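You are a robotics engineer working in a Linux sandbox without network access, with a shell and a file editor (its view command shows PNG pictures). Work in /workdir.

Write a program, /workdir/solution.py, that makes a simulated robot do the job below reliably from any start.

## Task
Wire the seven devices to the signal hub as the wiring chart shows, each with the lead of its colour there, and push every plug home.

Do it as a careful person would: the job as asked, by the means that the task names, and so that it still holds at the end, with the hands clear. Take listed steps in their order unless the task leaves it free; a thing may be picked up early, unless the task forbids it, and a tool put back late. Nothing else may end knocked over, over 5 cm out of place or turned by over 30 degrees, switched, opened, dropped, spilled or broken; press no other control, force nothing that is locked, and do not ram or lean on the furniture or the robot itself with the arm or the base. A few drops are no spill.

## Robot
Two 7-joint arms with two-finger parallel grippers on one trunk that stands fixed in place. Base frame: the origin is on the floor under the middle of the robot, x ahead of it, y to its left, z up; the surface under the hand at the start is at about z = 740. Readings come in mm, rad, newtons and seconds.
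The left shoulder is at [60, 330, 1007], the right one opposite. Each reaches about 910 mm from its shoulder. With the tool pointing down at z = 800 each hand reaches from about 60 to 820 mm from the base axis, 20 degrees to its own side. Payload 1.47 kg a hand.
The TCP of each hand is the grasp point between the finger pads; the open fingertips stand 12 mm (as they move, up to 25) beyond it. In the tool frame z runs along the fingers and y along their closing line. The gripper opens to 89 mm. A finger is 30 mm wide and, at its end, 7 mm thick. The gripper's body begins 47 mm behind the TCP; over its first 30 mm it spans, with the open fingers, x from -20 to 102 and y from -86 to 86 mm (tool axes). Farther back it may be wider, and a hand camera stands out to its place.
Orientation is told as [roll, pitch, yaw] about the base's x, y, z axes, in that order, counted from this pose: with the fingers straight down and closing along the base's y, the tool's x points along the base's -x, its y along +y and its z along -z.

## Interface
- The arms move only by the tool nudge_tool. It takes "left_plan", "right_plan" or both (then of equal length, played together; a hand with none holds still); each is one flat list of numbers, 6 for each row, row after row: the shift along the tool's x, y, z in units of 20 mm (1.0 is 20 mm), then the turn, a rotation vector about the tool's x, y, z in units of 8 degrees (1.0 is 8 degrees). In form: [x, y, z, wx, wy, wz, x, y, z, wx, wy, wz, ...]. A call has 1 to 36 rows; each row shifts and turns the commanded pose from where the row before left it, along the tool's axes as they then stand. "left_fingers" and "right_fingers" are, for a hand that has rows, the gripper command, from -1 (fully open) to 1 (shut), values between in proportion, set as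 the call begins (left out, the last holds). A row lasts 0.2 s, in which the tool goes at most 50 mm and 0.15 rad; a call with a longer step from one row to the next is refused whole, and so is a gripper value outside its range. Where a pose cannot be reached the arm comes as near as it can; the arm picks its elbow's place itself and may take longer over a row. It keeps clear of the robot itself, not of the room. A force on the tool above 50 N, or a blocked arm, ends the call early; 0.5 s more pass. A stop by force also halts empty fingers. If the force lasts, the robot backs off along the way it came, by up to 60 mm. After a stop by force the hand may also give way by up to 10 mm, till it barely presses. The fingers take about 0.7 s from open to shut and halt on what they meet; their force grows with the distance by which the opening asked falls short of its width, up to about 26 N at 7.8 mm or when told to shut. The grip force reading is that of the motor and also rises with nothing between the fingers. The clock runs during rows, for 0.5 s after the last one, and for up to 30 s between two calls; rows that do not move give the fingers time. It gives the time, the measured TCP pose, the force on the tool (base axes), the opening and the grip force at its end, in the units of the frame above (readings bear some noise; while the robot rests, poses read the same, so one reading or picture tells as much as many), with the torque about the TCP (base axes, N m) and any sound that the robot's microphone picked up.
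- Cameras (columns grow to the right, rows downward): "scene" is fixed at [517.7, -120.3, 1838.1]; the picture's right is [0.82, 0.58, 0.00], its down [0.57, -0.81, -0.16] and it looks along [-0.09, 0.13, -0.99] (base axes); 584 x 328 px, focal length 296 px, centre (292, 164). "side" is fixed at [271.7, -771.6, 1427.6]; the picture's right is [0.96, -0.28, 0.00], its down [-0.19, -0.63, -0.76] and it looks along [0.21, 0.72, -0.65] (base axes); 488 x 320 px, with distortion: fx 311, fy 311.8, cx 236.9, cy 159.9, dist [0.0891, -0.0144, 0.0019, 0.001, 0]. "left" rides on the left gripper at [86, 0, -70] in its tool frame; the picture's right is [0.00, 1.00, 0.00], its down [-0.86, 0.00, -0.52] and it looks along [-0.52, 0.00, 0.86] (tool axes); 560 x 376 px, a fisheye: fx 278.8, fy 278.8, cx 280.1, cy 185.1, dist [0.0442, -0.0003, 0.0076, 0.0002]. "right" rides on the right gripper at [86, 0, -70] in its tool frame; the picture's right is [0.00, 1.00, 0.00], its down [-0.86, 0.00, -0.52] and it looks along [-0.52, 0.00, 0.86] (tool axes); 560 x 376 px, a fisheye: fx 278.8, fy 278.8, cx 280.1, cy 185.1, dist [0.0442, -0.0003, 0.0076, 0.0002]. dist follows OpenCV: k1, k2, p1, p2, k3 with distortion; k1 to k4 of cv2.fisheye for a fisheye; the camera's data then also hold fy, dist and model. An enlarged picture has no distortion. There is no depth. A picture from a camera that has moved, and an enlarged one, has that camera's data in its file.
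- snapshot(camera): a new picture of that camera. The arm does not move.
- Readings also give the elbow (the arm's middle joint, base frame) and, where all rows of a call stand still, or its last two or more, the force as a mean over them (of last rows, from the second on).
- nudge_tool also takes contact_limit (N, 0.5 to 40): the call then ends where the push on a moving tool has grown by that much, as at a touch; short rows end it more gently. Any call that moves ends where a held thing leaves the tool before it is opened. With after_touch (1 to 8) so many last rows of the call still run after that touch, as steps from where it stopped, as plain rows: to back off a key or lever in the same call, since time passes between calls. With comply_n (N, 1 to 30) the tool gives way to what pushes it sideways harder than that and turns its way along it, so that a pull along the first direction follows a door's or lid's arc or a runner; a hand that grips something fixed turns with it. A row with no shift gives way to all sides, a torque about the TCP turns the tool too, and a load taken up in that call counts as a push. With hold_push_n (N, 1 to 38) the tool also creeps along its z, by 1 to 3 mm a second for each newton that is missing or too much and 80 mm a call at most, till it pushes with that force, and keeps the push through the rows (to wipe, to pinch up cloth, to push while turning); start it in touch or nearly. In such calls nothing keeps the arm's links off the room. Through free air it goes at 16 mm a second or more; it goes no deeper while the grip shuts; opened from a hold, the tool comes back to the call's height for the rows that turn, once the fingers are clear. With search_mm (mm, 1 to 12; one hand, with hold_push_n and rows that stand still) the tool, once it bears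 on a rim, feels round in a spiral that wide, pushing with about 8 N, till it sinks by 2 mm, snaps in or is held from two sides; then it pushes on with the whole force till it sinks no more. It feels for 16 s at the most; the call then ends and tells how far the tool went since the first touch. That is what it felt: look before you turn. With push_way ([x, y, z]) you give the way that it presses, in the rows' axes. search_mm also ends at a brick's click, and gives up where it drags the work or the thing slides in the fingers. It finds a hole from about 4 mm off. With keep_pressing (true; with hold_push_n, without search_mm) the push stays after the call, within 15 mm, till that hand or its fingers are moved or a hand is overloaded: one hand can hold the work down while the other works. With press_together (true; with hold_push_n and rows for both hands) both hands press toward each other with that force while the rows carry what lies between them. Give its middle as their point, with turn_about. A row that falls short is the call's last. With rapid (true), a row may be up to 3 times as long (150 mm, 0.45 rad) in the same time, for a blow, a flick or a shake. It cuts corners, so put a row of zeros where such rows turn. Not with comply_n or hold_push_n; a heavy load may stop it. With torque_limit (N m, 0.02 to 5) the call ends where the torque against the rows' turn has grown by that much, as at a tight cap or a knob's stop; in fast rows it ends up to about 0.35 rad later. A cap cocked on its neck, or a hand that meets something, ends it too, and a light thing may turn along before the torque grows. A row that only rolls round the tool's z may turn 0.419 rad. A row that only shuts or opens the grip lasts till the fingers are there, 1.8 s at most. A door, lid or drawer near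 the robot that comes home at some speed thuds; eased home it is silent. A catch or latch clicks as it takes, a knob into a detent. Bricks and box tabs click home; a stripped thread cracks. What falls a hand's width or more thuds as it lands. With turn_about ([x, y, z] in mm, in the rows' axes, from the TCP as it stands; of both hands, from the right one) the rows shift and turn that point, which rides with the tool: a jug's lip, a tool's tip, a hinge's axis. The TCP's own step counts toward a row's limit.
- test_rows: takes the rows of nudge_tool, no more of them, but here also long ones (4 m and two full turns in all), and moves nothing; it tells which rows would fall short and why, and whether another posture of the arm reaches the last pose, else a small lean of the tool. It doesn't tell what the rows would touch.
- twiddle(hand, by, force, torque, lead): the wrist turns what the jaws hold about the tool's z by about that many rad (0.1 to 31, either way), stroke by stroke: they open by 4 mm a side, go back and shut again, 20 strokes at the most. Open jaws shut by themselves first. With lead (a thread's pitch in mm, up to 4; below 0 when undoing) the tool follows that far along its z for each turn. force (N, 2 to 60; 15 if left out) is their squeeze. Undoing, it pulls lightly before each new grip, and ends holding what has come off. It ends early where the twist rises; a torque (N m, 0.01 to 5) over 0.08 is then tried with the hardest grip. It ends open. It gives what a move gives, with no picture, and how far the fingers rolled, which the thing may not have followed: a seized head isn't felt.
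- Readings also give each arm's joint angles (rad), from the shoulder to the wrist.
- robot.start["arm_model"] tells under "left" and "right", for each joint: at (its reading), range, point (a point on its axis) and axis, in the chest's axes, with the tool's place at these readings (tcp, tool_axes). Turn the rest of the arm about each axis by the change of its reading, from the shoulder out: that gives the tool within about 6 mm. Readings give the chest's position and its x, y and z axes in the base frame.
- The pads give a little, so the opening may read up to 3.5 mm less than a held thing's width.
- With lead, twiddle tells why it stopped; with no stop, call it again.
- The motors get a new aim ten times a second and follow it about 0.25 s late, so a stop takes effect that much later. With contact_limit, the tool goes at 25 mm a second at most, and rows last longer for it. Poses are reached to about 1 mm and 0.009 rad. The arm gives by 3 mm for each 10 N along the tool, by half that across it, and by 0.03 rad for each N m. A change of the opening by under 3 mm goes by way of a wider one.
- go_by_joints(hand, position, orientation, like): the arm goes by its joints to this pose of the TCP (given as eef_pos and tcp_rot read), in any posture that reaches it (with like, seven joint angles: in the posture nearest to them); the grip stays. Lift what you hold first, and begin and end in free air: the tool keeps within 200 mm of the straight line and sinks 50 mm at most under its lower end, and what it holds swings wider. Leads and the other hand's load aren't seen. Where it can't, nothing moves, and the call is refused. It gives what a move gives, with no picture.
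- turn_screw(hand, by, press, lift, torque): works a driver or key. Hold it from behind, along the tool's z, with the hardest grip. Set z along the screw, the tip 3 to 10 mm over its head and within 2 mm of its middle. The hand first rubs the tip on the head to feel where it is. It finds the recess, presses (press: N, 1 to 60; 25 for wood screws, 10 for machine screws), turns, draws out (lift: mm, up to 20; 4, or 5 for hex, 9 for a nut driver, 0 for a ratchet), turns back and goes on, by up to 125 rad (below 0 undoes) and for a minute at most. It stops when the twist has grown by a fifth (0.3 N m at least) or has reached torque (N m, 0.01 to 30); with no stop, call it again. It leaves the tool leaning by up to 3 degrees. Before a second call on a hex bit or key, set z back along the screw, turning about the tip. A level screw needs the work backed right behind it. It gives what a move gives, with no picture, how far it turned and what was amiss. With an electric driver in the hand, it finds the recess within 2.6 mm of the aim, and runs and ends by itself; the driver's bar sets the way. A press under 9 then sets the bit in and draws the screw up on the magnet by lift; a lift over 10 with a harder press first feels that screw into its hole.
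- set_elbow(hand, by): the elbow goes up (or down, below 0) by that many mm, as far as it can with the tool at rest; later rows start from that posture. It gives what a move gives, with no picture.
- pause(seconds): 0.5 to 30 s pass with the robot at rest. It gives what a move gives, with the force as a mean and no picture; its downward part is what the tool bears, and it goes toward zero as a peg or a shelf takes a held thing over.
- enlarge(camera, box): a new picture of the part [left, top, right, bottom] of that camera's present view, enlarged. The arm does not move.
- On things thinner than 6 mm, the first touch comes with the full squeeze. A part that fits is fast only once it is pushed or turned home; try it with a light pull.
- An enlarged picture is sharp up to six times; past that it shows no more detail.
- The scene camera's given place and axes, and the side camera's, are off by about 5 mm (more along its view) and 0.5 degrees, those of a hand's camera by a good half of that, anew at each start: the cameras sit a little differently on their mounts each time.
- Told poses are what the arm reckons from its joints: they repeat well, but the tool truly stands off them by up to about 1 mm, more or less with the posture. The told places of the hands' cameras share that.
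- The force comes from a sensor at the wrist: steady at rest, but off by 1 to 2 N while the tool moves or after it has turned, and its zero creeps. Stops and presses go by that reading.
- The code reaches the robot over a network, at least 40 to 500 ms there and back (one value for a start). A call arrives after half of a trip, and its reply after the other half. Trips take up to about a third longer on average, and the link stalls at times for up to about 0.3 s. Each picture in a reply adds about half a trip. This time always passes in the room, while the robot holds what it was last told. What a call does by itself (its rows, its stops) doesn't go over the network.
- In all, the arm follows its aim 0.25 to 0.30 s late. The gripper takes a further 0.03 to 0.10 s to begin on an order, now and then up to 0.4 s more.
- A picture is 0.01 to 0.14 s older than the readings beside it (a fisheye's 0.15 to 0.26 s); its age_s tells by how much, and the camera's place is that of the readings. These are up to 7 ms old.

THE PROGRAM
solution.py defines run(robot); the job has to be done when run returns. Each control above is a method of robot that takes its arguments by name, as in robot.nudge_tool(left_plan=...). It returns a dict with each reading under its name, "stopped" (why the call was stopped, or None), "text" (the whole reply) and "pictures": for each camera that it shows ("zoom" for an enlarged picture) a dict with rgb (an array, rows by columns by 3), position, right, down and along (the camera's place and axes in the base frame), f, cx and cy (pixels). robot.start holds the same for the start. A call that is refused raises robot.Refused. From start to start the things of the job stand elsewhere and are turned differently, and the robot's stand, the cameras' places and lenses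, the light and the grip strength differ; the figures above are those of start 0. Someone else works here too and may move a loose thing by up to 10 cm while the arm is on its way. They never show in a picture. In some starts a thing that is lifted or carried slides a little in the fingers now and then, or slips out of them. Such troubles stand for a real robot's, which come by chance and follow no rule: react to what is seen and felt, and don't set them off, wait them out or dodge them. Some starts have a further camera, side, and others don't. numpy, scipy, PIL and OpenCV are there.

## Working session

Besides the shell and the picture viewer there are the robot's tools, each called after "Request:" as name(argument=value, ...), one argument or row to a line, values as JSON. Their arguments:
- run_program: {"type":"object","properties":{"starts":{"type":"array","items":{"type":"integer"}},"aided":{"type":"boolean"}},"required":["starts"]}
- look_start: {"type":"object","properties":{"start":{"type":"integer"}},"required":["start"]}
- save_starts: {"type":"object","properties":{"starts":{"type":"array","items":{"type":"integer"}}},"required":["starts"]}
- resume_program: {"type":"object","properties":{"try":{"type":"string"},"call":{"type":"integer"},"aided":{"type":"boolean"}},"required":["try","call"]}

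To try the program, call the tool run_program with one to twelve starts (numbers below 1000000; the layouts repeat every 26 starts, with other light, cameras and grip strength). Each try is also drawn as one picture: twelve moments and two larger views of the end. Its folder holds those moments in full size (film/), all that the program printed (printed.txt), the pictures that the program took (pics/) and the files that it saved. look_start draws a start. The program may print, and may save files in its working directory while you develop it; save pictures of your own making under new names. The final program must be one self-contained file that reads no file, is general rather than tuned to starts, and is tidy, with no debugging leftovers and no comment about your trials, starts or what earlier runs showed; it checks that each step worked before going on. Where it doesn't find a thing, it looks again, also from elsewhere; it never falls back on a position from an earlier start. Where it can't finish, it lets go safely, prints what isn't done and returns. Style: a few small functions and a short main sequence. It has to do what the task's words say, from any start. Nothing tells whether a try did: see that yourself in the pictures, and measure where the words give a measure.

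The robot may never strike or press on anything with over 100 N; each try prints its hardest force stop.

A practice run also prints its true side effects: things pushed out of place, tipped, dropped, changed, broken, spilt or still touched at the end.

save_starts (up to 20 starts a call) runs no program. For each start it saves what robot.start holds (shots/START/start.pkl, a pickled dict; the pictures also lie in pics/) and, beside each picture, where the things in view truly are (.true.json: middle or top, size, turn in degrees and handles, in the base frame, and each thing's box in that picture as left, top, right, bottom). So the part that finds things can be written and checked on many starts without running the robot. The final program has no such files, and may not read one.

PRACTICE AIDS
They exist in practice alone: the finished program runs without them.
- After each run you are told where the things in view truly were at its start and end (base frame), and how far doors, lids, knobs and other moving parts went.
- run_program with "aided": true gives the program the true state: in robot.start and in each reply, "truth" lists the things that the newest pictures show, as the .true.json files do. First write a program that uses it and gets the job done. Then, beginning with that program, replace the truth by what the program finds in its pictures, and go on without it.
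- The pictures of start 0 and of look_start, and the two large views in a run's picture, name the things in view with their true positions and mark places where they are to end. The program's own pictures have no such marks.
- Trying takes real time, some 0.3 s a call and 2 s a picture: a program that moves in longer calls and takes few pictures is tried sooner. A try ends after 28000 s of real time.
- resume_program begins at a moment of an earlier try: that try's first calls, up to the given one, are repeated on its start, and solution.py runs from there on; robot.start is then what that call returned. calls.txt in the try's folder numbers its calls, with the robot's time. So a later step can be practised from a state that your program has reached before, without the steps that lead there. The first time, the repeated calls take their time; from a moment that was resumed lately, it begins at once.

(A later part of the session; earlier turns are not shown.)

```bash
cd /workdir; cat dev/log.py; echo ------; cat dev/mend.py; echo -----; cat dev/tug.py; echo ----; cat dev/home.py; cat ll.sh lg.sh
```

```text
# ---------------------------------------------------------------- dev hooks
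import pickle, time, traceback
np.set_printoptions(suppress=True, linewidth=220, precision=1)
_LOG = open("log.txt", "a")
_R = [None]
def log(*a):
    print(*a, file=_LOG, flush=True)
def keep(name, thing):
    pickle.dump(thing, open(f"{name}{_R[0].n}.pkl", "wb"))
class Logged:
    def __init__(s, robot):
        s.robot = robot; s.start = dict(robot.start); lens = dict(f=278.8, cx=280.1, cy=185.1, rgb=np.zeros((376, 560, 3), np.uint8)); s.start["pictures"] = {"left": lens, "right": lens, **(robot.start.get("pictures") or {})}; s.Refused = robot.Refused; s.n = 0; s.last = robot.start; _R[0] = s
    def __getattr__(s, name):
        def call(**k):
            try: r = getattr(s.robot, name)(**k)
            except s.Refused as e: log("NOTE refused", name, k.get("hand"), str(e)[:200]); raise
            s.n += 1
            if name in ("enlarge", "snapshot"):
                log(f"   #{s.n} {name} {k}", [l for l in r["text"].split("\n") if "heard" in l] or "")
                return r
            s.last = r
            extra = [l for l in r["text"].split("\n") if not l.startswith(("left_", "right_", "chest", "t:", "left joints", "right joints", "stopped")) and l.strip()]
            opts = {a: (round(b, 2) if isinstance(b, float) else b) for a, b in k.items() if not a.endswith("_plan") and a not in ("push_way", "like", "orientation", "position")}
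            for h in ("left", "right"):
                if (h + "_plan" in k or k.get("hand") == h or name == "pause") and h + "_eef_pos" in r:
                    log(f"   #{s.n} t{r['t']:.0f} {h[0]} rows{len(k.get(h+'_plan', []))//6} {opts} at {r[h+'_eef_pos']} {r[h+'_tcp_rot']} F{r[h+'_ft_force']} op{r[h+'_opening']} J{np.round(r[h+'_joint angles'],2).tolist()} {r['stopped'] or ''} {extra or ''}")
            return r
        return call
def _hook(owner, name, before=None, after=None):
    f = owner[name] if isinstance(owner, dict) else getattr(owner, name)
    def g(*a, **k):
        if _R[0] is None: return f(*a, **k)
        if before: before(*a, **k)
        r = f(*a, **k)
        if after: after(r, *a, **k)
        return r
    owner.__setitem__(name, g) if isinstance(owner, dict) else setattr(owner, name, g)
_G = globals(); _step = [0]
def _t(self, m): Exception.__init__(self, m); _R[0] and log("TROUBLE", m)
Trouble.__init__ = _t
def _state(b):
    log("STEP", _step[0], "call", _R[0].n); _step[0] += 1
    keep("state", ([(s.centre.tolist(), s.lead, s.seated) for s in b.sockets], [h.camera_error.tolist() for h in b.hands]))
_hook(Bench, "wire_one_end", _state); _hook(Bench, "mend", _state)
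def _map(r, b):
    log("PLUGS", [(p.lead[:3], p.centre[:2].round().tolist(), round(np.degrees(p.yaw)), round(float(p.score), 2), round(float(b.map.clutter(p)), 1)) for p in b.plugs])
    keep("map", (b.map.layers.argmax(0).astype(np.uint8), b.map.corner, [vars(p) for p in b.plugs]))
_hook(Bench, "look_at_mat", None, _map)
_hook(Bench, "burdens", None, lambda r, *a: len(r) > 1 and log("BURDENS", {k: round(float(v), 2) for k, v in r.items()}))
def _fit(r, picture, pose, spread, **k):
    kind = {5: "hover", 0.6: "aim", 1.5: "home"}[spread[1]]
    if kind == "aim": log(kind, r[0][:3] - pose[:3], np.degrees(r[0][3:]), round(r[1], 2))
    if kind != "hover" or _last[0] != _R[0].n or r[1] > _last[1]: keep(kind, (picture, r[0], pose))
    _last[:] = _R[0].n, r[1]
_last = [0, 0]
_hook(_G, "measure_plug", None, lambda r, h, p: log("hover", r[0].centre[:2].round(), round(np.degrees(r[0].yaw)), round(np.degrees(r[0].pitch)), round(r[0].score, 2), round(float(r[1].clutter(r[0])), 1)))
_hook(_G, "fit_plug", None, _fit)
_hook(Bench, "pick", lambda b, g, h, p: log("PICK", "cable" if g is grip_cable else "", h.name[0], p.lead, p.centre[:2].round(), round(np.degrees(p.yaw))))
_hook(Bench, "lift", lambda b, h, l: log("GOT", h.opening, round(np.degrees(h.pose.yaw)) if abs(h.pose.yaw) > 1.5 else ""))
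_hook(_G, "press_home", lambda h, s: log("NOTE press", h.name[0], s.lead, s.centre[1].round()))
_hook(_G, "unplug", lambda h, s: log("UNPLUG", h.name[0], s.lead, s.centre[1].round()))
_hook(_G, "lay_free_end", lambda h, spot, t: log("LAND", spot[:2].round()))
_hook(_G, "put_down", lambda h, p: log("DOWN", p.position[:2].round(), "from z", round(h.position[2])))
_hook(_G, "plug_in", None, lambda r, h, s: log("IN", s.centre[1].round()))
_hook(_G, "inspect", None, lambda r, h, s: log("HOME" if not s.seated or s.gap > SNUG else "fine", s.lead, s.centre[1].round(), round(_last[1], 2), round(s.gap, 1)))
_hook(_G, "find_chart", None, lambda r, p, g: (log("CHART", r[:3], np.degrees(r[3:])), keep("chart", (p, r))))
_hook(_G, "assign_leads", lambda so, c, e: keep("labels", ([s.label for s in so], c, e)), lambda r, so, c, e: log("SOCKETS", [s.lead[:3] for s in so], np.array([s.centre for s in so]).T))
_run = run
def run(robot):
    try:
        _run(Logged(robot))
    except Exception:
        log(traceback.format_exc()); print(traceback.format_exc()[-600:])
def resumed(robot, state):
    robot = Logged(robot)
    left, right = hands = Hand(robot, "left"), Hand(robot, "right")
    left.other, right.other = right, left
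    for h, e in zip(hands, state[1]): h.camera_error = np.array(e)
    return hands, Bench(hands, [Socket(np.array(c), None, l, s) for c, l, s in state[0]])
------

STATE=([([679.8877140068718, 273.48091147756463, 772.5], 'orange', True), ([679.8877140068718, 203.48091147756463, 773.0], 'yellow', True), ([679.8877140068718, 133.98091147756463, 773.0], 'blue', True), ([679.8877140068718, 66.76577328132322, 771.5], 'yellow', True), ([679.8877140068718, 29.26577328132322, 771.5], 'orange', True), ([679.8877140068718, -8.73422671867678, 771.5], 'black', True), ([679.8877140068718, -46.73422671867678, 772.0], 'blue', True), ([679.8877140068718, -83.52515733721879, 773.0], 'red', True), ([679.8877140068718, -121.02515733721879, 773.0], 'grey', True), ([679.8877140068718, -159.0251573372188, 773.5], 'white', True), ([679.8877140068718, -226.5251573372188, 773.5], 'black', True), ([679.8877140068718, -297.623700556561, 773.5], 'red', True), ([679.8877140068718, -367.123700556561, 773.0], 'white', True), ([679.8877140068718, -436.623700556561, 774.0], 'grey', True)], [[0.27816437764510166, -0.13199288109215204, -5.564323479703331], [1.6267951134902499, 0.07429005570251196, 0.7282409560623144]])
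import base64,zlib
LABS=np.frombuffer(zlib.decompress(base64.b64decode(b'eJxsvQV7I0m2LfoX3j3T3VXlMqMsWSzZsi3bMjMzMzMzM8iMIlsWM6NlKOjumTnfvb/pRURKsmvO2V+1LKUyUysjI/Zee8fK6MrGgcX1leWlhXlkCwuLi4sL8MPCEni35LVFr62srK6uIVtFtgJtbXVtfX0d2wi+hzusb25sYJvgxjVs49oGsE1k2Bv4eRvaFvbet3V98922trY21lcW5+YWEIAFYEvLS3OTDf1rtyLe9eXFGbTLq6vrq6urS2DoBdnNzbXPbm5ub++g8Xk88Ar/u7u9xbbdYtvgZh6fz0Pbb2+8m+5830ATCgUCAXrB/qIDeegFHMjzHoqdFny8vb485XKPj49PTo65XO7J2cXZwVbr5KnOqFMr5TJkcrlCLgfvFcDgG7nX4Hdwm1KpUqnUapVKqVSij+gv9qpAu4GdFUqVEvsATIq9Sv3n958Y+wT/SqVSCWZSKXr/+G7gg/heBK5PBEwI7V4suj1vnb222WxWs9GgNxqNJsyMXjMYDMaPn8Fbs9lssVqtFrPXLBYzdozZtx98DzZ6D8bOgkyvN/hOaPKfHrzqoel0Oq1Wp0NvtVoNNC1m8KNapcY2gN10RrNOIW5dEro8r6/PT263y+1+Qgb/eOBfZN6/8AuP59lnHmTo3ZP3KHAGcAo33PwCtqKD0MYPhp0IndCFdgfbnE6nw2FH5oBmt4OGfDebDXxhw76C5nR7nCZN24bY/frz5/fX15eXl9fXt7dvyL5//w5e39A/ZG9vrz57Qa9vaK8fP358h1+Cf9ge3j9e3F7YECx2odhmL1aEwokuBm4CiG3w3lst8G6a4H1FcMGu3iuxILM5rAZ1x4bE+vT924vH25wvb9++//j588+//vrrzz9/vhuA9/qCWhnt9/L6Bnb788+//v7Lt9cPeA3I3sDZXL7mga3odD09o6uFX0AYoAH9jelEv+vxuF0Ou9VsxnoR6FVGE0CIXZXTbrNgW0GnAttNBlnX5qPR+e0Fng5cuvvp+fXbD4Dmn//617/+CexvaPD1r5/f30BnwnZzod3QXv/+N7YPZvBqf/6Ep8NaCLQOeLU7XE+wPb5/e3t2Ox1Yi6IxAdrU7nrGbhL4ymb293atVm80I9zwTgDYBl+/1+rAPtKujXut483jgg3jcADgHtTyoOFfXny9GBg8GnVH0FoQONrbDt/6OydqRTDCIRaHHzYAbrMY9TrvONMZQCvCUY2NZbPJoNNAV4R8lUrnHaZw9Om1apVcIgYmEt2LpWrQ1D7cYI/HrjWe2vXtGf64A+J2GNUKKfA+wHFJpeCgB6+J5WqjHfRO2DVdbqtW9iiCrun+HvkmzC/zoDO/4wllOrMV6wkItt2geuRfXUC7EkrAaSBwkxE1t0EtFVxwuUdHR9zTS74M8y+gtXV6g0oqvDzc29vd2dk9PLmTGY3eBodexyDuXL5SPiHccAS4nkzS29P97Z3dPcx2ge0A290/FygsyE2AZn/Si6+4O5ub6xu+sLgObQ1F0LXdG7nB6rB7RxK4As39+e7S3Nzs3PzK0Z1U7wTd2AT9JXCiWund/vzM1OTU1MzSxsk9dIwGrJMY5KLzzanx0ZGRwZGZZa4Y9BSdznfTjA8dC+fKV4Db6XUx6pudxbHBoeHhkdGxcXjUCHg7PDQ4sbx7LTfb0Nh/cimuducHe3t7evv6+gcGBwcG+6H19fX29g4Mzx+JVCYX6Mbe0W+Tnm9MdLS2tLS09s3v3yjh8DOh9raa1Y/nSz1tDbW1tY2dg6uXCo3RbIS4DSa9+GJztKmuuqKiorZjePveakYXBGGDnn/fMX+m+v7mwXC7njySw5memtLSkrKK6rrGpsbGBmj11RV1Lb1z+7cyk90FRr9dfLzQU1FSVFhQVFJRU1MNrAb9qaqsqqvvW72WGgFuzGvZnUbe5mhDTlZGekZGSfs0V+ZA/QQAN1tNyvvd4bK8dHZKSmZRzejBg9JoMcFuYrTo+fuTzdnp7EQWi1PSvCyyA9xaDYw8Wr3Jdt81d6b9+fqE4XY/O/nLXSWJTDo9PjE1My8/LzcbWE4Gm5mcUdg8unmrtbrAiLUKtgZK42lkIoWekJKZmQGNAy0tjZOV1zwDbrjbgdywxepwa08nGzKIhNgYHI5V2rkhhmMWujUwQk1ywUpTCh0XHhoaS09tXb2Tg21wUJrt2qvVjmxiTFhw4Fc8u3RG5LAYIW44ZA0Wh6hr5lz//QXD7Xx6tV5O1aVERYSGxVJYnLy83BxgubmceBKFysqtHdkVax3AEZvu1juz4qJDQ2NIiZnFRUWFfisoKq3oW76QmF12xAUAbpdsu7s0PjI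qOioijJJZN88HoOxe3Eblw0pDMin0a2BwZByraur4wWIzA3cBkKmOJ2uTAZKgwAB8cvkc7CdgYOoQbqtT0DV3YQSOGUYrh8vzZrpeaE7DRYZFM7PKWgb6erqB9Q80lWYmkilJmQ3Tx2IrCDkmwV5PLik6OJKWVtYOez9mYDDAUbF2KlJZQTdBsG0O18NyUzYxHEeMiwknJRWNnskNLqfV296ax5WmVFLQl8DgsEhSYf8632q3QNpidT7u9BXTQoKDgwI+x6ZUzD9gHhzhNtpc/K6FKzMWxYB/e/5mvF1rTcNHhZGyGobXuIfQn+zt7053lafiY/Bxee1LtyYQQczik4EcctRXXEpF//rxKeCX78Y9vrmX6+2+5gY+/maiPCUmLC6BRojAUzJ7doX6Z5cNOkKIUbbWmEoM+Pw1OCgoitO0cANvhdFgsjmFC00ZuC9fgwK//B6bUrsgNkHPDomXTmeyO+46F26tkDVA4O6X70bBdkcq6AHxlaNbfIUUum+xRHi02JGDjwgOSayaOLM8A9zy04EscsRnUm77yp1CDjw9RkCh03+UyFWgJ6DgYgZx3GY67suPj4iJz+EkUEhEdtPylcqD4bYAjPL1Rg7hS0BIRFhwNLt87AL4Rgu6FZfj5eyowLDosMBP+JS6RbHeYMACEsRtu21fuLOBIOmG7Q2CsfFhrzOFFB2UXD95rDJ7XalWdDZdHU8IDo4vGTyxuF9eLYrj3nRK+CdqYd+OAvpig9FPffXAu5otdkR1gRO0GOVrDRx6JCW7riwvjYFnlQ/vy90wcIO9wMVJVxrTCZ9CognR4bGJeX1cjcECB63JeNSbz4wIxVFxIQGElPpVMXTpeswTmuzm65b5O6sT4obD8uXZJD/oZFOiwjhtSzwnZC3Apz+7TKrdjkxKYCA1u/fY7Hx5sagOuzjkkABm8fC5E7KBJ7+BG2f3kzqr3WlS382UJZGjUqoHOhuLk6Koee1rj07Yi0CjglgqXanPiPsSQaQQovGM1PZdmc4K3LtRr9psyaCGRVLAoA2Mg7jVOogbekKA23jVsMAzOTzPbuROXjxW7WFnKiUiKrt7U/oX4FKAq/75989vrvPhAurnIHJG/5nR/uyxaPa700iBQfFlU4IfPyAV/O6zb28vTw6HD7fDoZNwezMY5NjcnrnJ4UZOFCW9ak5oMMNMBeC2OyUr9en4gGhaPJ1Goyc0Lt3KLeBmGNTChWo2JZKYnMOIDCUm169IlAA3CvQQt/6qcZGvt3kgr4K4n6z6vbY0ckh0VuuGDBLZH99//Pn3d4/uoDOL+Ed4QvEUD7T3k1W335FO/BqcUD4rgHQWI7GIyELckC+j7m1z2JV3K80sKplRMbWzuTpQFEdPyhs6lentgPqZ4P0QLjekxwbHxqekcZIZ9MqJg3uA26qTXowUsaixCdmlSdHhxMS65Qe5zgQDDzCdyaa9blria20vXtzPbrt+uymN+DUmo3FdAUn4zx8///r7xS5erUvFf8JzGlYerK4Xt02705ZO+hzGKpsVAz77gakD4F7cMImzOc3i08nSOBI1pWP3+upyppJJp6Z1bfPVLrsFwy1YqM+IDSWxswrKOFRSQffqrcVht6jvD7o5TBo5vaKOg4skJdQuCQBZM2D5G/CD6uuWZYHG/orhdoNurt1oSMX/EcOpW1W8fAPt9wZyLovqYrSIhQtiFvfvqRzuF7ddvdUK2j+CVTQltDtB94Ys2Y76tZeTwAwAjE6XkbfVlR1NZOQNXTw8Sjaa05gEVv38mdQJBibs/y7efAMHF05NK6xtL2RSs+qmLsBWq4K33sxiMBMLm5uz8dEkRu0i4GN+3Cab+rZtRaByvHqcXtwu5Vo9B/9bdELx0N717d3dzfXN7RV3e7QynkakFvetC+yAm7udyk0Qg38D4a9z8/zy4vwMuHCvHZ/e3iuMLoDLYrY4njRnC/WJEcSEslmRQq3Z7y1OwjFKBrYffOPWfr3QlB4VRUuv6h2vZTPTi/sP1CaHXXY+V01lJGVU9XbkxeGIjJqFG4nB8o5bdde9cqt0YbhdMBmWrtRl4D9FEFOqBscnJifGx8YnRnrailnRpPi8vl2+/g1y2Sf5dkdO3KfQmPjCjoEhEC/7/TYwtMQV6jxuO8BldXoU+0NFlBASu2lVYbBZLiarkyNI2c0LfDAmwQgAged6rjE9MiY+s3l2pSUjIZnTvP6odzkej4aLCUxOYctYTx4RH0evmr+UmC1GgFsNKIrJquL3rFyrnl6fEBt0gzTncbkpM/ZLcDiRXVgEiEdBQUFhTnoyKSyQxGlaEercP96eQXapBLiJXwJDY1l5RcUlxWC3fLBnQX5+QWHt0Ma15hXhtrme75fbMqJCqZndRyb7s4O/3pERTmKXjF+qDDA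1stoNkFdE4BPyujb3+vJTExl187cqt02w2ZUZCwhR/+JQETmOwKidv5BarQC3Wq3R6AFuQffSher19QmmXTB7fb1fbsnEfQ0OxSdk5uQX5ufl5efnZKTQYmJoqbUTJyIdIDEgt5RtduQRvgYGRdM5WWAvRL+Q5ebVDqzd6MDQRd3ccT1ZmRgWkVg6fut6+e5RXExWEGkJmd27QhVgAsBP6i+X29LD4hILhg6Px6uyE8ll40cSt+FqvoGNY5d2TG2Pl1JJBGbd/LkUZPEaP25h5/yp6gcYaSjtfnp5ES63ZUUHBQXF0JLTc/PzIBvMzuIkkMmMxOLupZN7nc0DUuLH9a7c2MCvX8PjmClZedkYk4WWlV09sHqrf3bCAWqzGw978mlfcZyGNcW3P//5zarYakxkUpKbFs5BzIS4dVernRmRlKSSiZvzhbZCJj6ve1P0pD4cqWDiOXVDq6fTFQwynlk3dyZzY7jVALdFJWqfPtH+eEHOwG4HHUa40pEVBThvRBwjJScvJwvS79ystMR4Bi27bmjtSmZ+/vbj7WGzKzsmKAD0cEpyTn5OJmYZOTl5+Y2j6zzzk8MCyx8W+UZjGv4TIbdrR/32/cerw3DQnkbHUcvGdh6cwPfYHNqbzY4MHDW5YlpwvT5amRCX0Th3ZxevdxRQSfkds/u8heoESmx8/eKZ3AVwqzHcZtV9+9Sp4fuLC6tzeN4c/JWOjIiwkHBqeknz4NDI4BC03ra6kqzU7MK6geXTR4v7m0e82ZUVA6hxHLuocXB0qL8f7Qao7NDw/M6lzOqyQwpr1PKmSljRv8VlNi/xQLouE9/NVCYRQ4nZbcs8IyBddidICzs5BCqrfJZ3fbDYkkrLKB861l5M1WVTmJWjGxf3SzWJlJiE+qUzhcui9+I2m1UP7TMXFlTVALidnm+Wu5X29KjICGJ24/gO/xZm4efn54frs91VOZwkTjlIR1W2b56HrZ5skAZEsSv7Vm7vrtFOwBsCO7sRSnWw71psNp3saCCbGvY7nlM7snNycnSwt9qdz8AFxKSUT1yoQe7scKp5O93pJBqzbIZ/e7nXmxmfmt2++bDVW5pGYTevcAWPi7XJlChWw9KZ0glxqwBug9msFrfPXtlfUd4AcEP+vdqWhsPhkhvmLvQ/3jxYTUz3eLHUnh8fSUgq6N0Rm7+77nd7smKiIyllwwfy7zDLw6ookJbAAhmM8laHRSkE0SMu+DM+qah1YnpyYnJyqAbQyN/DaTkDB49aOzhKI9jrSCdTaSVT1zzR5XBBUlJi9Qx3siEnmZLdd3gjky3XssnhrAaQvTvMOlTf1BrMJrWkbe7OAYtcELfr+U1/t9WeSoiNTmlZ5jn+9ec3WDZ89tgN4qOphgxcHD2laelG+8PxeNibRYgJp5WOcjU/XrGsA9X3IHCLBb7YXWbJ5VQVLfrrF1xCTmV7e1trW1tDQTIp4lN4XHLTyqUM4HaohbsdKRQyqXT8TKAUzVVkJlGK++baC1IT6SUTVw8a2VIlmxSSWD93rrKb3nFrpC3zPIfbg3UUp+dFywd5AzEmNKV58c7513eQCbkRN9ULDgaLyUQ8YD5c1d92KbcvB+Rp1PJxru4nuCuoeOnCKqkw0JthrDQIDvpzCREBX3H0lJwSkIYWFedxEogRX0Mi6WWj+/cOlwvg3upgU+JwRWPce7NioykvITajsbMsJSGB1bByrzLLl8rZcYHsutkztc3rvnVGs1Eja1rgWRzPgAuB33Q+ubX34PpJkUHs+vm7px+vbkjAYR70pBcv18Tjg3G5nduqfzrlx4M5lKiv9MqxM8uf3zxYDdrt7SuonAryfs31SnNqdMjnwCgynZWclMhip7CTWJTokKDA2BzAL5wul01zv9WSTI6NLhg+kjxpDnuLGVGsolIOhZqQ2r2nMDhki6VJ+KDk2ukzHQg7WhQuAW6tomHhTm9/AQET4XbqpXvg+sOCU+oXhM8/32B96snz+uPvZ9PjQgUj5gsus31b/dOuPBvMokZ+iq+YuHL99ePt9QWWW1+wMjGsQ9ptDvez7HCighYeFkpkF1fUNjc2NDQ2NjbUFabScME4Tu3UpdHmtGvEWy0sSkxs/uCB7Fl/Ol3HjmOmsWnRpMSc4QuN2fk4VwwIXXLN5JneYsTYN8StUzQu3KptbxA38Epup0lz0JlGCQlLa1h+/PPvPwEffPv27eff/3JrbsbyqRG/4zLbdlSvNu1ZfwYtPIBZOc3z/PMvRNMhh4WlcIAfDHNA0tzC9a7s2NAofGrdyOT8IprrWliY7anKoIXiWAWDR7CopZNstYBsCFfQvyd7M91tdGVSqNS4qKC4lNJpvsHq4k8XJEQFJdVOnBlh/cRbrTLqFY3zNwrbDz9um+EAjO+vkamN66p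///vf//rnX7Ba/O9/OhTc3kxiyH/FZrZvaT1242l/Fi30a0L1tODHv1Ep+Z9Y1RmWkb9/A7zY/eS4nqpJDg7BM6snjs5ved75q4uVwQpWaCSF3bEn0budBvlGC5sUhssf2JX/aZMeD+bTCZHBAX8Q0huXHy0O9+1EATM0KLF6/NyMFeB0CLdBAVJ/uf37ixvD7XKZ9tvSiZ+iUmqX7kHWidJOYObH0+kqRkzwZ1pRH9fscZi5/VmUYEDIh89AmAWJlXfWxptzG2DlWn/QX0j9HEZN79oRiuUKNE0lVzycrnTn4PDEhLrFa6XLaVRuNKaSQnB5fXuy7zb11WRVCikk8EsAJbdrSwk62+VQASM4mFUxdg6TTpTN6+Gskbxt+Ubh9ON2u3VbTWn4f0TGFw/s3PEEfB6an7s9WRutTYsMD41Jb567g4kytzuTEgDyzdaVm1uQyJyfX6AIdXZ2dnp2di5Umsw2+XoTB/9/ohLKpm+A60JZP2CvuoeziSoGCUcuHd6XeJwm2Qas+xDyeneVb06DcKkxm/I14HMQs3T4RA+Y3tlAAT0wOKFs9MJiRvm8To9muxRdqzdK97dnF4b7yaNcq+PE/FcIMa1udGFpeXlpaWl5aWFupKUkBf8lJIpRNrArfXlxm/bbQb4TgEso7ZqZnZudmfLaJLCpmflDEUAqmC5nhf1/uPTmLd2T5wUl/Z6XN5dBBrIeSlh0Zvu66MVpka02c+IC4gq6d1Wg8WTb3fnUz58/haXUzlxbnU7rcV8B9UtYfPHEJSyZo7oPmpGT96xdqz3fPBA3THhepMs16bjPYYTEgubOru7uLvhfR2t1biI5MhTPLOhcuda8PT9pdzpzyAEhsYys2vaOjo72VsxaoLV19q/fyVXai+E8ZmQgs2jwzPby8oLVKp5f3Rb1QW9BYgwxo37uBvhL+XpzNi2UUdy3owQBQHY0WZsaExVJLuxaFwK/pOcOFLHCCSll09ewgosmUeBUolnWu3ShfoX5Dpo+8rw8LDflUqII1OScSlQchvXhqvJ8DotBYWSUda/cSC2AFih3OwtZUXhKfEZJZWVlRTmwMmClpSUlpZW1HUuXD4+yve6cxDhCRv307RNMQGE8dbrAyNcdT9RlURlZ5SNcudYs2WwrSIpNKevbl4PvlRdrXXkgd06tnzqUANwa7mB5Whwzo3L21ugdPhC32SLtnjtTf3/F6pogJ3gSLbeXJNLozGQOYN7IsrOzstKSE9lpBU3D67casws4delOd0U6jcFkpWRkZXkLyenpacA46TmFTdNnPIFopS07hcku794QP7sdWCUIzus5DdeL3WVJ7IyCnk2+wiLb6SrPYGRVgHEJsmStgDtelZmeWty7fglGrUPFHanLZabm1izwjN5pNoTb< truncated 81142 characters >8GQNyvlEn+BW79cizAra9veJBrZWOVSZ4mJuYEqldgaGTkjfDw61AkHwoNhsbfqR0W7Ey23Q+g2Fl6Jj8eZKqVOMFJodIeb/U/SXYjkcF07e2iVMvd6LrvTyM5x5V273w90wkXesoTXBxIlLC7z6ZlWp16f+zFXV9XF7fUhrE9aGr3oTTSx97eI7hggCWQKWRi3AAEs8/AIGP0HqUEtG++fk9crhUPP0nyMTczt7QhkimOjlQKKFRYKA6OVyOLh0RLvdUpHiQSKehuwyjbwFJeqjraH2nMDnJ2IAbeqRoRgPbd/iDI09E9ofTdNuhPJRsfn2f6ebh6gKB0RX2kU+6NvsgKAvHe7Weju2qtlD30KCaQ5uoXWjRwyJciCi8XSgeG6ivozFgM6luAu26AsFkwUX83zNEJWTR380BST93RHFSaV2hC2UfBQldFxnVf/8D0is45Lhp3IX0RCG2YC70V6REhV+Ny6oa5MGnkcUpseMz9+g9758da6f5cT0VqQmzCw6aPO2qdVkGf7nySlpiYWPoWxE1qCXfiee7thPjUuw1jLL4U0d82rG+DTVcEN6xvgQSrcBA2C2dbH9+NjomLT0hMSr6JlhSk3EzLfvhqhr/c31iakXY780nb+KZQIRHg+41ShYq7PdX+pCD37sPqNzNcBf9g8k15SUHxsy4opa6WsrYmO6qflD15PbR4qAQTdubqaHstGLNaR9aYCtBe14ZaXtTXPX85uAZ3NCUGuC+aCbInhdY3j8ERYkIT0K5AsDzYUl34sKi4pPRR+ePHT2DBlOEq65r6lrkrH9ubqitr6jvG1g/FqKcbqvEgkws5uzN97W9etnYMLPOkAs7G+Lvuju6P05tcmHgk5OwsfBoaGJrZYAjgTjWPvjE3DIKn2Q0GsmXFWJ+bgfomaww0c1DvcCPFhBhw3AqsvjlCVEACbogqRLtzw+/a3kLBnO4eRAjmHSL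6Ah/ff5jd4W/PDg/29b0fmtk85EkgRQXlP8A7XyLkbM9Pjo+Ojc9s8yUi/sHa7Mz07PImwInsWHH211dXVneZfDHcwYJk6I31jY09EGfArWYeExVEYfIx+xt9fUtwhyocN7gxxVwGR6S3yZHKxezdjWWoJLMEDdAuyvLy0vLK2i5byNpdX11eXl3bZUL5xguzKoR6wWft70DLsF2WSCIWcg6gygqDyRWhIlZCLnSD4/DBdeByM3SHY7HgagJsF/BnPuo9gu4s4348UgPiBGZeBA4AN1eEnQe/bKmBxsSFJgumlQQvKLnooCQXyS04zwGpG72SC+5+jvfE6Mitl3jBbL0k+Pt43CRHXWQMVVPwwNsQN6xvnByCyFGenMFyih4RQsUJoiMCKdwyBSTkH+kQu6C/4ga/DfPbwFCkQKWWoRQVaqWBGLer1AhDGDcqQzgDkCiB8SdQ3QR4AlbbhuQNuWEoC3BzGFyxVF8BqB41FrsixwvdCFRDGddgUeLqK4a4kTfVGBtFIsVtuiT4m5gcC67shlSxTD+io9I1ClT5DXPe0lsg/SiQopBwyyugqDkoaK+B9iDg/2PYmzz+sZSXl8Nj2aOysnLwbqXBL1ZUVv1QwOtV1dXV6A/V1fhT+ID8Eiqljv4mvOzFxR9jV8VhQDyV6HsIAnjlirKHT1++RUWuWjF9q9evW1pQmSvDgjmFwIfXmHFICyqH1fIaPr5pfYvocOEiXLgsF6bnhTxBzrhQ8MK0uNrg9TGpLVx4C3weKsYFnqI6XK16+S14rbamqubeUVRwFJRPnz5+/AAL9gDKECzoES3wtcHBwSF4ElqQ0z4Mj4wirBEomooUjEUyiT9FXpuCj+NoAbHx6CgaJcNcfCRW1kOBAqj4D+DdUfTpJ6QMj4z1v2wb1SuuQCsqSIO58Hw0LH/1f4Q9JeYcCV5ZWlldW0fkW8AnIVoum5sGNoq4d+PmJnbKGnbRNXh1aIG1uoo6Ya0g9pMXvTDiQ4m8taw3o1xZm+3pWURm7BzMIRF1RDSkETKZF86LqPcixis0fBnyCFm4iyPKYcSXALAtZy5+Dewq2KmY1SP8NPjBGDsREhX1TEXkWshzXLrrkLU3+n4HUfvTz3+R/kPvDIhqDenNA5WGxdBA8OIFNMFRick5Y4nLSHo++oFqvUqfnnOHbQPr+zzYqRsIL+pnOjJs9ISs+OX+7ePTEwy4vkDhQaTfPvpRogpRh4JduQZVi0Z1gC4K1t1jfb6+G0VIzkfHiCAiJiqFCBJi0kuYShY8G+t+NXp9LCg6hKtlG0ovLb1b1xzrMCUlrKfW6o5PUcXG8xPdD8mCGvDO+W/nZ4hCP+QHIuch9LkvX37DHuER4dAdIb8LO20wKIDh7BxdGgC/AtUfdYj5nRQZMY7wUQ48QnYefHaKvwaXBtGQFVvnEQn5nKWuFYVOo9TbWsL/AN351++/w6zzMzgw6v3flGoA9Ovv334700GelkKtO//2Heay/f3vfyIp9mj5E5bfv30+VuECrzKoCv3b19/x8v3bF7iqAYnriGjl6W+QNvjtKyyQPgiffkF/+gomHSqZSL9KyeGAOIZFn+tYlOnUhtpq0ERIIsTImSKpXtQcW08E83fGIUsgRdgUXBbK8GX+U4Ev8iT43wuKRMBhHmASeFBVD0yzpDBMlEhBrEHX279CmQ9c/Q6zi93bP2AL8J1UlEnH2pt7Oy82wI14MsoFjLWpT6DfHB1fYcCEd1w2VCFjLE8Ovx8antyCqkCiw625YSieCLr1vygs9vX2DXxcZqJDv1oLvmn25uxIf3dXB4iQu7p7evvHVw94UJBULhftznzqR3UmOztxxcmL0tHzYWqdJRPxcZ4zCBlZO/OtswIdYn+Jr6motTLm+vBrMDLX1jX0L7PFGq0SucHBKdKNodd1j8prm4YPYNb29lR3PRj1H5WVl6MhADIOl8Nl4OJHFbXvN0XQtQRMmY9Vkt2JzmeP8nKzs3Nycu/nFz1qfL/MkGlhJyNd7X3++MH9vLy8+1CC+j5W8mB58CAvt6C2dXQHfF9cfD1bKAGBftsMD69vFLhaJ9ubaX9853b6rTt3q98tHqqghY8UJp3JZYtvy7ITb2aXdG/K1Trh2uCz+ynJCWBOpy+JaEmIS8p48HpBLIMdooRHX53sbSzJSYezP3BObExsfEZpU+/0NkcObvCFlqI7MRF/LZBgBUpUdPyDhvdrMpkQ5x2BwJ+7Pd8+w9GqFbiRE8R9JN/62HA3JPCqn39QelXfmhyqaWC4519kRHh4R95pXlZojoULnWVJft7ucO4MU4Ld9SpOYBrtGXazZhIKwqrVvPWxjrrC21HXAnz8Q65fCwnwASf7RaYXN71fEYL7fr4+PdzDCTLY4KI0UqhUR2cXZ2c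nJycXN8+kR+3zIoWIi+cJCMT8nbnOGTbcQEbuHSTEVR8p1t6Vx5DtrCytbXxvNUyIYMcgQ3BLZ2qi3U2NnMMrplXaE9H0y+xAKzOjS5cuXb5sdBkeweHSr7/Cg7FjcN57EeibtGr2ZEtxciDNztrKyt7Z3c2VamN65ZKRjVPIrfL+Q9AIpyvCXM1/+vkX8Iu//gKO4AAeLl0xAh/162VT64CspgmuSsLDcfPFot3ZzmkmglsvJ6w+Uq91P4q2J1iYmVs4ReS+3YQ6iHJIDZZJ5p9GuZsbuUY9HlPrTuTzr3MDLc2MTayIFBcPN5reQBvm29OuJT/+JFDpjiTM+bailGtu4CvwD427lX0vMzUqkEY0syQ4X0+rn+DwxWsvb93wgWpYNHdnso2FMagCU4K9k4enO7Q49/JLKG2fZiokfD1ukXR/tnOKgcgDKjCtQtCb6ta7S6PJBEtzM1M737iqMYEc3JqgD1bJxIt10R5WRm7xFePKo1PVwqucECszEzOSW0BYXCyygo80yiiosnYrv36Eoz4656/2P0kMcLVx9ruR+qCyubuj7cXj7FhvW4srplT/ey3Le9z93pKMpMgo0OgTo4I8KFYmxlcITr5hCTeTYM5P4s3chsHFQ5lYv68HcNNnOifpGlTWEEvWVOqON7pKoh2sLS1Mr5hT/bI69/iaEzXArZaL15sSvWx+pSVUj8uPT7WLL7ODrc1MLVxCEjIfPsyHt39+PugCwDE/v6y+bZqtPvmNPfHiri/R4rJDcFrJy4E5+t7W0uDLhzHOlj/9ryt2oaWDiwz2WFN5cX7Bw6LS8vy0G972oL5IPtF3iqsePyopLi4tq+mc3mRKRBhXF9pIShgz72YO1GqDTR+ZQne22wWNtaysLc0tSC6xVaNbkmONHNxicuFGc7K33S/uyZUjIjDir7XkXLM1s7QJSC9r7h/o7e6Gct09Pejx/afJLYH66PRwsOKmu7UtMSCzrmNsZZfNYTHWp3vKEwOcrCmeUY96Fw6kW6O9PbBX7xvoqMy84WphYUENu1f1dniwtweawsB0dLZQeJHCIxQzZ94vMFQXMpIoPWivpzjG0cLaxsYaXM8/69UkG7rHqbVywebLm94kI/eb1SOCk9OzjTfZ12xNbRyiH3XNMHgsNFHmImOGyZeqtEeMd/kRVGOiW3z16CoLneILuNt9jzOifIJvpFb2LR6qRUxknKQzOftDNbf9rawJTglPepbBQIqMmzt0Jpen3/9F1io4c0MrTCWMcPRMfKX2lN5TGEU1syYSiXbW5vY3Cto3YCCl0Sn4e62p3mQTj7TaUT4Ie7Zas0JsTexcUl8sif74f//4Ew1O0EDlj+9foMylRktvu3WV8BPJ/14XS3X+x+cjJDv6fO99fWFqWkZufT/AfXQK892/ff/7f/950FsSSbSxc0pvnpP87//5A0q4nIF+WCrWb1vzEf3v+Q+rTAVW3yhJGeBmvCuIcjSzc3b39nO2sfVPqRmXyKHPh4Kz3XLLi2JBS306zDk7PdnvyL5OumJHu/liTfjl//zXH3jU9P333799/e3sCG47Kg87MgOI/0bwTGpaE+m+/3YK4lkQU/JXPnY1N71seT+zxZYjETEIc8+//rHXVRBOtLSjpDyfYn3+fq5FBbhxH2I8X0EoWvywxpQjuBW43Kj2lNWbH+loSvYKDo/1d7ByC4OJ10oQNsuZq6/SPSjWbukNo5zPp8d0gNv+MtEj9fW25PM//oRJIHiBITCUnZBLDtozrhL/ZkmLqp5iKWAIiwSnSh59B5JjdhlcoVQux3gOR2c7b3ND7UxsqIl1E3vKUw0adov/qrQg4C993GDJ1EoZ3p3AFfhTbn9+hKMxNTA2LTvWzYLsntCwwJSfn54oGIvN6W4UG9qtxnEOqE9GZ16ow8+2nskvt2Vn//XHNxB5f8bK6RHkmcuVMiGzK8uf/KspNaCgd4OrRYJqxDf+6ATqsMNMfCmWuC0UyVSbbzKDbS9ZO8ZWT2zylRLc+QDPA8NzSLmrQxtMKdK+cdxKzTH/fUGEk5HjtdTCuvxwBwo1IK9zgQ0up2bMv77jSrFzTns+zvp6qmH13L9O+cnaNbJidJsFYl+OQQFhhBRxmhZ8ehRBMwHDY0xp29D85h6TxeYIxHINuK/PEKl4fFIAc2nkmy33Qog/W7vE1k7v8hQSAc7DwFO00Ecuc2UAwY3u1qPfl+ZIOPgw0vlXx9DM2nevs3yhe1HZu63jszMdY+blbVcHknN60xT7y6kKbq1RfrV0DMp7OzKzvDQ/qy8z8yubDCG6+DT1NNnXCgzXHlH3Shva+kcnp+fW6Tz5CbhB4Ba2FJNdR6XndqFN339Yu8bUzhzwQYTPM0CMV7dQxDlYfb/OlKC4sTU40N+JPxR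F04wcQrObZ8YrI90JV3zSG2bVZ+cnjMkXt1zJ9uBun+F8OVVyevOuORqZ2numVL3t6u3qeHtRugYn1rlISoJ0rTU33MHIyMiS4hWalF32vKWt/eP8Lh9OD2H6uAjPioMeUyJ6Z3aw/b9busc1zMEF7gvRfkPcYu7+at8aU6JVyS+2BxUqtWLkURTN2D40p219pz07lGrkfCP/HUNx8oU12ZTuTiI73GycZp6eytnv8oIdTYytHYJS8gqKigoLQIFDZX5BYemzrkm6Wg1TuA5GGnPDncm2tg6u3oHhSZm5DworGjughME+W4TkUeGSRTIx76ArJ4j8s7lb9NMFoQgVCdPjxjLM+AD37lLvKlOMqt6guJFJ5mhZJM2EGJrbSZeM16R6GZG8E+vn2Oo/BNPNd9ztyNSbjTPM41Mpo+d+oKOZkakVxSsk5Np1zEMlODgo5Hpkdm3fmkKjkMiUoq3xV/lRgW7I/hbVzScgKCQqJau4urlndIWJrM+KUJFwiVzMoYOPdLhkQousnkNy+/gYB1og4OvzcYQgjp1/t8ISI6QUbOkCsgqlo2U3XE1tQ+/38r5ud+aHmFk7+OT1bEr/Lplpuu1uY++U/HyOeXQmPegvCHCyuGR0xcTcysrSEozPluAIHq1swB/dPCvVKcUylZLPmG19mBbmRaMSLYyMTc0trYjO3sFRqUWNA2sShQJd7wZNXCKXsrbfPfAHjcolsmJai4gwYooWAoE+8RXE3yCO7QG4NYa4wcRJNFoW7mpGuJ7Xw/47bxbuoxPJibUjzG9SiNua7BJfP8fQnEv2+guuOlpeNja3cXBFo3xYYNDv4hZX3DIr1ClhzqKYtzPR2VCcmZYYGeTh6gQq3dHJ2c07ID67smfpQAAlp5EsPolCxtzoLfCnmPzqHPloFMylhYK/1je6JSHdm+kBM0i1Wq8mDZfPJfyx8jCahfW1+137/1DvfyoLdbYzDcxtXTuTz7y8621uTwO4DzWfxTt9ADfsKsgeQcHQKActV/2uBganVfQsQlY1tO2QCA+3ZwffND0tz02Jvu7v5+PpTLK1taUFJ5V1zhwooTsz3K6WKFSslZ6HQRSznx0jioZEKumPibu4pJJALKPPorj1ASEUaxNzxsqv0ywtg7Lbdv/8LN9pSfex+8kxtnxYrllozvQ2JbkD3Ez1F8nOYFEQ1eqyua1zQEx8LKJtHIlOC6Njs+sGlnlaZAMVplseKdkb85MfWmsKMxNjI0M9iKaX/uMywTmutGMJJlIh0gRihY69/K4g0MHiZ2pEYT9HLcXGdYOMY6TexTLGbPcSR4T4imMBIcAtYgLcrgTTwJzWza9ftNzB0hg3Y2JgessOf6r5nh/o9+JrppjKb5KtgeJgivVlonv43eqm5/X1mJb006e1T+tevp/bFSBkLjTvVS083Ntanx7sfP2sprI8I8LT3viKuU3ArepPbBh+wJYgUmi5S31FIWQrI2rUw16GRoYKVgn+UuF8keRwtmuRI1KilEJk3wh03yLGKKhvW+OAnJa1s68nirkXOddsbD1CH4/vDjfnBJiTPKNrpljKL5KNgeIwKuGKQ8id+pGVxfk5aLawgEp4zy9tQs0XGHRAm5NjHWqEzaZvrS/PT4+3laUF2ZuZGFND777ZkGLyxwA3f6m/ONSeYOocW9q7p5ULMW7rhYoImoYjYs52LiC8CRluRqbQ6IT7o5U3XG2vANzLuq+fT0FQnORkQ3HLbJvta84Ptbb3iq6Z5ih/k21+KAt3IBg7x5d/4v/+9fPZKbq2CcVOkdRdRHJJB/e5TnQw5Dv9/PkM+sCo5buDtek+1iY/W7pHVE/CgRIOMAC3aLm3JJxoY+mcWN63rVOI/gk3mkArZAPcfOgXred3KDTHor3JyggXollAzptF1dfzE+5Cd34QleIQWdzVXA2qnuQdXTPBU57L1gdKw8gEM8e48iHudyghr8ONZ3QoLUoO42bU4lko1yBLuRpk20u49qEmwYlwycQlrGwU4hbBTHaZWrTUVRJha2PtmFQ9uKlVinlYPvAPuME/7lzXItxbN+hPNCeivYnKCGeSZUBu64Lkt7Nj6cFi401vR4JbYllJYUawLck7qmpSpD6Xr/UWR5AI5o4JFR/Y3z8fG644YykrEh5o1Wtra5t7DL7yGFG4hNqMZ0fCvd48PweTS47XCgdFIswbS6KULLQVRRAJNpTkp592lGoJnvWMCKHgQSxMf5nrXhLLcZ9rCFyhPZXsTlRGOtoTAu6/mRV9PtWBjvF9cairOcEvKe1WahDJ1ie2ekqmPVev95besCNYOiZWDDG+n+t+XMxHNhrFzO2lyY8fP47OrjGkp1oYRElk8qOvf/x2stMU62Hxi31QTjcLxy2SKxbfPIiwt7K1T6of21V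qZMhtqZcJ0IeFXPYCmMZdmAHA+taeygDuKKq9XUBO66zg/BhW0uKLjBCitUtgaESUly3BO65qCkxD1WvdxTdsCNbk+Koh+mdodnlRkK1tmVLGWB5uf1pbXdvcCWbX2AY7iJRPZKyZ6ghXq19doot7D1EtMyi/qlxuuR9GNLelxD+d2JFq5JiowV9wC0Ec+25ZjLN2kAJwK3bGqqIcyCS/nLdzvPMjtUpzRH9fkexGsHekefo6Wlp4xT4eUx6faVY7wGTQmkBOqP6wfXSill7sjKOGTBKlYn+6q/J2cnx8RsGzoV3Erg5RNVYzl3sLrlGsjdwSnwyxoHgIqt2mWHuTHUoC852YmqkdkUYuNBjnL+5KIedwrXdFolbKLopce6baGamKtieT/XLb57nnYEJy9Fm80JF3zY5gZW1HJpgYu8cB3KdnJxudDyNIVjbk2IqhLfWxElPQxFUaeFyRUkcff5kdQHMke4VlNM3s8xRaqKmslok3PjTe8SJYmnmk14+wNNDNFfILZPKt1nvXSGC+E1E1uSvUyEV63YmLbhDG34yNniXRX3Grd4erY4j2FN/cjgXOyZFSDr6CvcnnKTSypZmVjZWJkVv841E56O/W2/NvkMwtrQMyarumFqdR88VhZM/x08dPo5NrXB1n9UNFnLejNZkWkPG0a2hqYXVzfWVhari9Ni/azdbBOaKwY/YCt1S63Z4VYv83S6ewJ2O7fDXAzf8rbjid5xxsds7zNUo5TiwEwDWn2t2PVQkkEtX3ftcy60inlKl0Kv5uX2GQi9UVUwtz40u0+JIhAeimN9ryI8gmpmbOYekFNY311djWNdzHfvL4cd3LwXWFhLn65l4ozcqSYB9wM+/R06Y3nS0vG2vKcpJCPB1saMF3Gqe2eWq5GPYXkG5Bb88JJv2bmWN42QiYE0lFPKxt6MFD+2IRl77WPstRX+CWQ9xHexA3kepzv3uZDYV/FVCfb74+0dfuVyNjY6NLzjElg7yzk6Pt9tww+8tGRlaOPiHRCXFRkRE38BIeej3xXs2oEATFY1WJPpaXfvnJgupzPSYlIzf77u2EG/4uNpaWVp5xRd07QqkKwS2EuNnd2UGkfzeiXiv/eMiTILxk/o+4uRy+kL+/2jbNwlidWE+gPj7aGXx604VKu/qgc5WthkuacDKx01kY62FlTSBYW3kklA6wwZx2pz0nwhXE3HaOHn7BYdeDgwL1JcD/avSdskE26MfXep/cCnQiWtg40HyDb8QkJiXEhgf5ujvRvANSH7WMH0DuKjKhF0MZ9N4HIS5mlm7h5SMcKEKN54TogfN4ALdwb6F1kqlVKQxwq46Ot4dq071pPkF5netspUaJWJKp2WMNWWEgtqZQKFdTyvro4PbaeXs/xodMdnB0cffy9ffzhe4ToPj4ID4U4Wkl/UwwFnGWBxvuxwW7Obu4enhfDQLzouAAP5+rAaEJGU/ap7e4CIkJxS1i7/c/DPMi2/tGlw8LEYkAbDZvgBtulOzNtI4zdPrwGy7/qLTH2wPVd4J9gsIKurfYcujcIpWptPLVnop0EDp7eHqF3irv3TvRKuld9+MCaRhTz8PdjYYWjLsXkpLfvQeGfjmfPv6qOP3GVS9XV1eau6eXJ8wWCYpMLajtnodqwXJMZlAkFTE2+0vDA9xp15IeD4sRqzeewdoJ1lB4Iun+1NtxxpFaIZNjbkOIPQ5z6m1V9u27ufWf6DwZSt5RaFT7Ux01WbfTU9PSsx6/HKEfaZTskbrCLJSmdwvaVCIlNRUc0kEBU/dPB5D8IxHsTPY0PsrJSINeJum3wHu3buWU1L4ZgGJOcI0F1ygSs3anWwrv3UrNKW2e5CG9Or5+IsC7b6S+D6baxw+O8VwNfENNuD092P7qzdshKJYH93akUrlKxdtd+PD29cvm5pdvekdWmGqVQrj2qbO1+UUzKNArsvkFZgzT9AK+1tIztMBE5DolPDqIvNtboHsMfAee19Y3PLtxwJUYaiuJxNzDjbH2l03PXncMrnChtzX/YuEHP8INHuZ0x8TBkfYixwRhGsl4jJ31lZXVbaZYCjlziAUgmE1x9lEfneXN3UMhnD+zt1cQbsUyQsRY1vM9UBrGxg44S46oimh0cu7+9hpO9gCR1jZTBCJEjUJ64fUiFIoEXObOCmSFrG8fCqWii9whTLAcxc0Xc2a7JugaBLeeMAbTkYQ8LpvNArWNRRoo81AiwGgaHB60IJXLhBwmE2FjIJwNzo80DmiwKYHrIxK4za2VCZDsRPAOchpHJFfrEItGnMUNcQsFPNbBPnRnY/FEkgsnQz7/4hkUmOHN/39WKJhH')),np.uint8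).reshape((14, 52, 184)).astype(float)
def run(robot):
    hands, b = resumed(robot, STATE)
    for s,l in zip(b.sockets,LABS): s.label=l
    try:
        b.look_at_mat(); wire_all(b); park(hands, opening=FULL_OPENING)
    except Exception:
        log(traceback.format_exc())
-----

STATE=([([631.6308139191589, 276.0023161490114, 772.5], 'orange', True), ([631.6308139191589, 205.5023161490114, 773.0], 'yellow', True), ([631.6308139191589, 135.0023161490114, 772.5], 'blue', False), ([631.6308139191589, 68.4941166766055, 773.0], 'yellow', True), ([631.6308139191589, 29.9941166766055, 773.0], 'orange', True), ([631.6308139191589, -8.0058833233945, 773.0], 'black', True), ([631.6308139191589, -46.5058833233945, 773.0], 'blue', False), ([631.6308139191589, -81.92631449769152, 773.0], 'red', True), ([631.6308139191589, -119.92631449769152, 773.0], 'grey', False), ([631.6308139191589, -157.92631449769152, 773.0], 'white', False), ([631.6308139191589, -225.92631449769152, 772.5], 'black', True), ([631.6308139191589, -296.216333821935, 774.0], 'red', True), ([631.6308139191589, -366.216333821935, 773.0], 'white', False), ([631.6308139191589, -435.716333821935, 774.0], 'grey', False)], [[-1.4900600066248002, 0.9968967936215691, 2.5830109200194955], [-1.1600569806011687, 0.3836661780650252, 4.471783998471636]])
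def run(robot):
    hands, b = resumed(robot, STATE)
    b.failures.append(("grey", np.array([531,-204,747.5])))
    try: b.lift(hands[1], "grey")
    except Trouble: b.setbacks+=1; b.let_go()
    wire_all(b)
    move_hands({hand: [hand.parked] for hand in hands}, opening=FULL_OPENING)
----

STATE=([([582.4489601663173, 328.27937010025227, 772.5], 'orange', True), ([582.4489601663173, 258.27937010025227, 773.0], 'yellow', True), ([582.4489601663173, 187.77937010025227, 772.5], 'blue', True), ([582.4489601663173, 119.87637721165319, 773.0], 'yellow', True), ([582.4489601663173, 81.87637721165319, 773.0], 'orange', True), ([582.4489601663173, 44.37637721165319, 773.0], 'black', True), ([582.4489601663173, 6.3763772116531925, 773.0], 'blue', True), ([582.4489601663173, -31.954103026467877, 773.0], 'red', True), ([582.4489601663173, -69.95410302646788, 773.0], 'grey', True), ([582.4489601663173, -108.45410302646788, 773.0], 'white', True), ([582.4489601663173, -176.45410302646786, 772.5], 'black', True), ([582.4489601663173, -246.55774475436982, 773.5], 'red', True), ([582.4489601663173, -316.5577447543698, 772.5], 'white', True), ([582.4489601663173, -386.5577447543698, 773.0], 'grey', True)], [[0.30753612145043985, -1.321706837544689, 2.316516466833026], [1.1293509597852462, -1.2578140836798657, 1.8496347136082172]])
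def tell(robot, hand, socket, what):
    hand.approach(Pose([socket.centre[0] - 60, socket.centre[1], 900], tilt=0.3))
    inspect(hand, socket)
    r = robot.enlarge(camera=hand.name, box=[200, 40, 360, 200])
    log("NOTE", what, round(socket.gap, 2), [(t["centre"], t["yaw"], t.get("tilt")) for t in r.get("truth", []) if t["name"] == socket.lead + " plug"])
def run(robot):
    hands, b = resumed(robot, STATE)
    hand = hands[1]; s = b.sockets[7]
    try:
        tell(robot, hand, s, "before")
        press_home(hand, s); tell(robot, hand, s, "pressed")
        grip_seated(hand, s); hand.shift(20 * X, step=2.2, contact_limit=PUSH)
        hand.move(rest=10, hold_push_n=24, push_way=(hand.axes.T @ X).tolist()); release(hand); tell(robot, hand, s, "held push")
        grip_seated(hand, s)
        start = hand.pose
        for k in range(1, 22):
            hand.shift(-0.7 * X, rest=3)
            if hand.heard["pop"]: break
        for k in range(1, 30):
            hand.shift(0.7 * X, rest=3)
            if _R[0].last["right_ft_force"][0] < -25: break
        release(hand); tell(robot, hand, s, "slow")
    except Exception:
        log(traceback.format_exc())
#!/bin/bash
# ./ll.sh RUN from to
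awk -v a=$2 -v b=$3 '{ if (match($1,/^#[0-9]+$/)) n=substr($1,2)+0; if (n>=a && n<=b && $1!="PLUGS") print }' runs/$1/log.txt | grep -v " enlarge {" | sed -E "s/'like': \[[^]]*\]//; s/the commanded pose now.*//; s/'(left|right)_fingers'/f/g" | cut -c1-${4:-260}
#!/bin/bash
grep -E "^(STEP|PICK|GOT|UNPLUG|DOWN|IN |close|hover|aim|home|HOME|LAND|TROUBLE|NOTE)|heard: (pop|thud)|left the|File|Error" runs/$1/log.txt | sed -E 's/^ +#([0-9]+) .*(heard: [a-z, ]*).*/#\1 \2/; s/  +/ /g; s/\[ /[/g; s/\. / /g; s/\.\]/]/g; s/ \]/]/g; s/PICK_PLUG //' | cut -c1-${2:-150} | tr '\n' '|' | sed 's/|STEP/\n/g; s/ call /#/g'; echo
```

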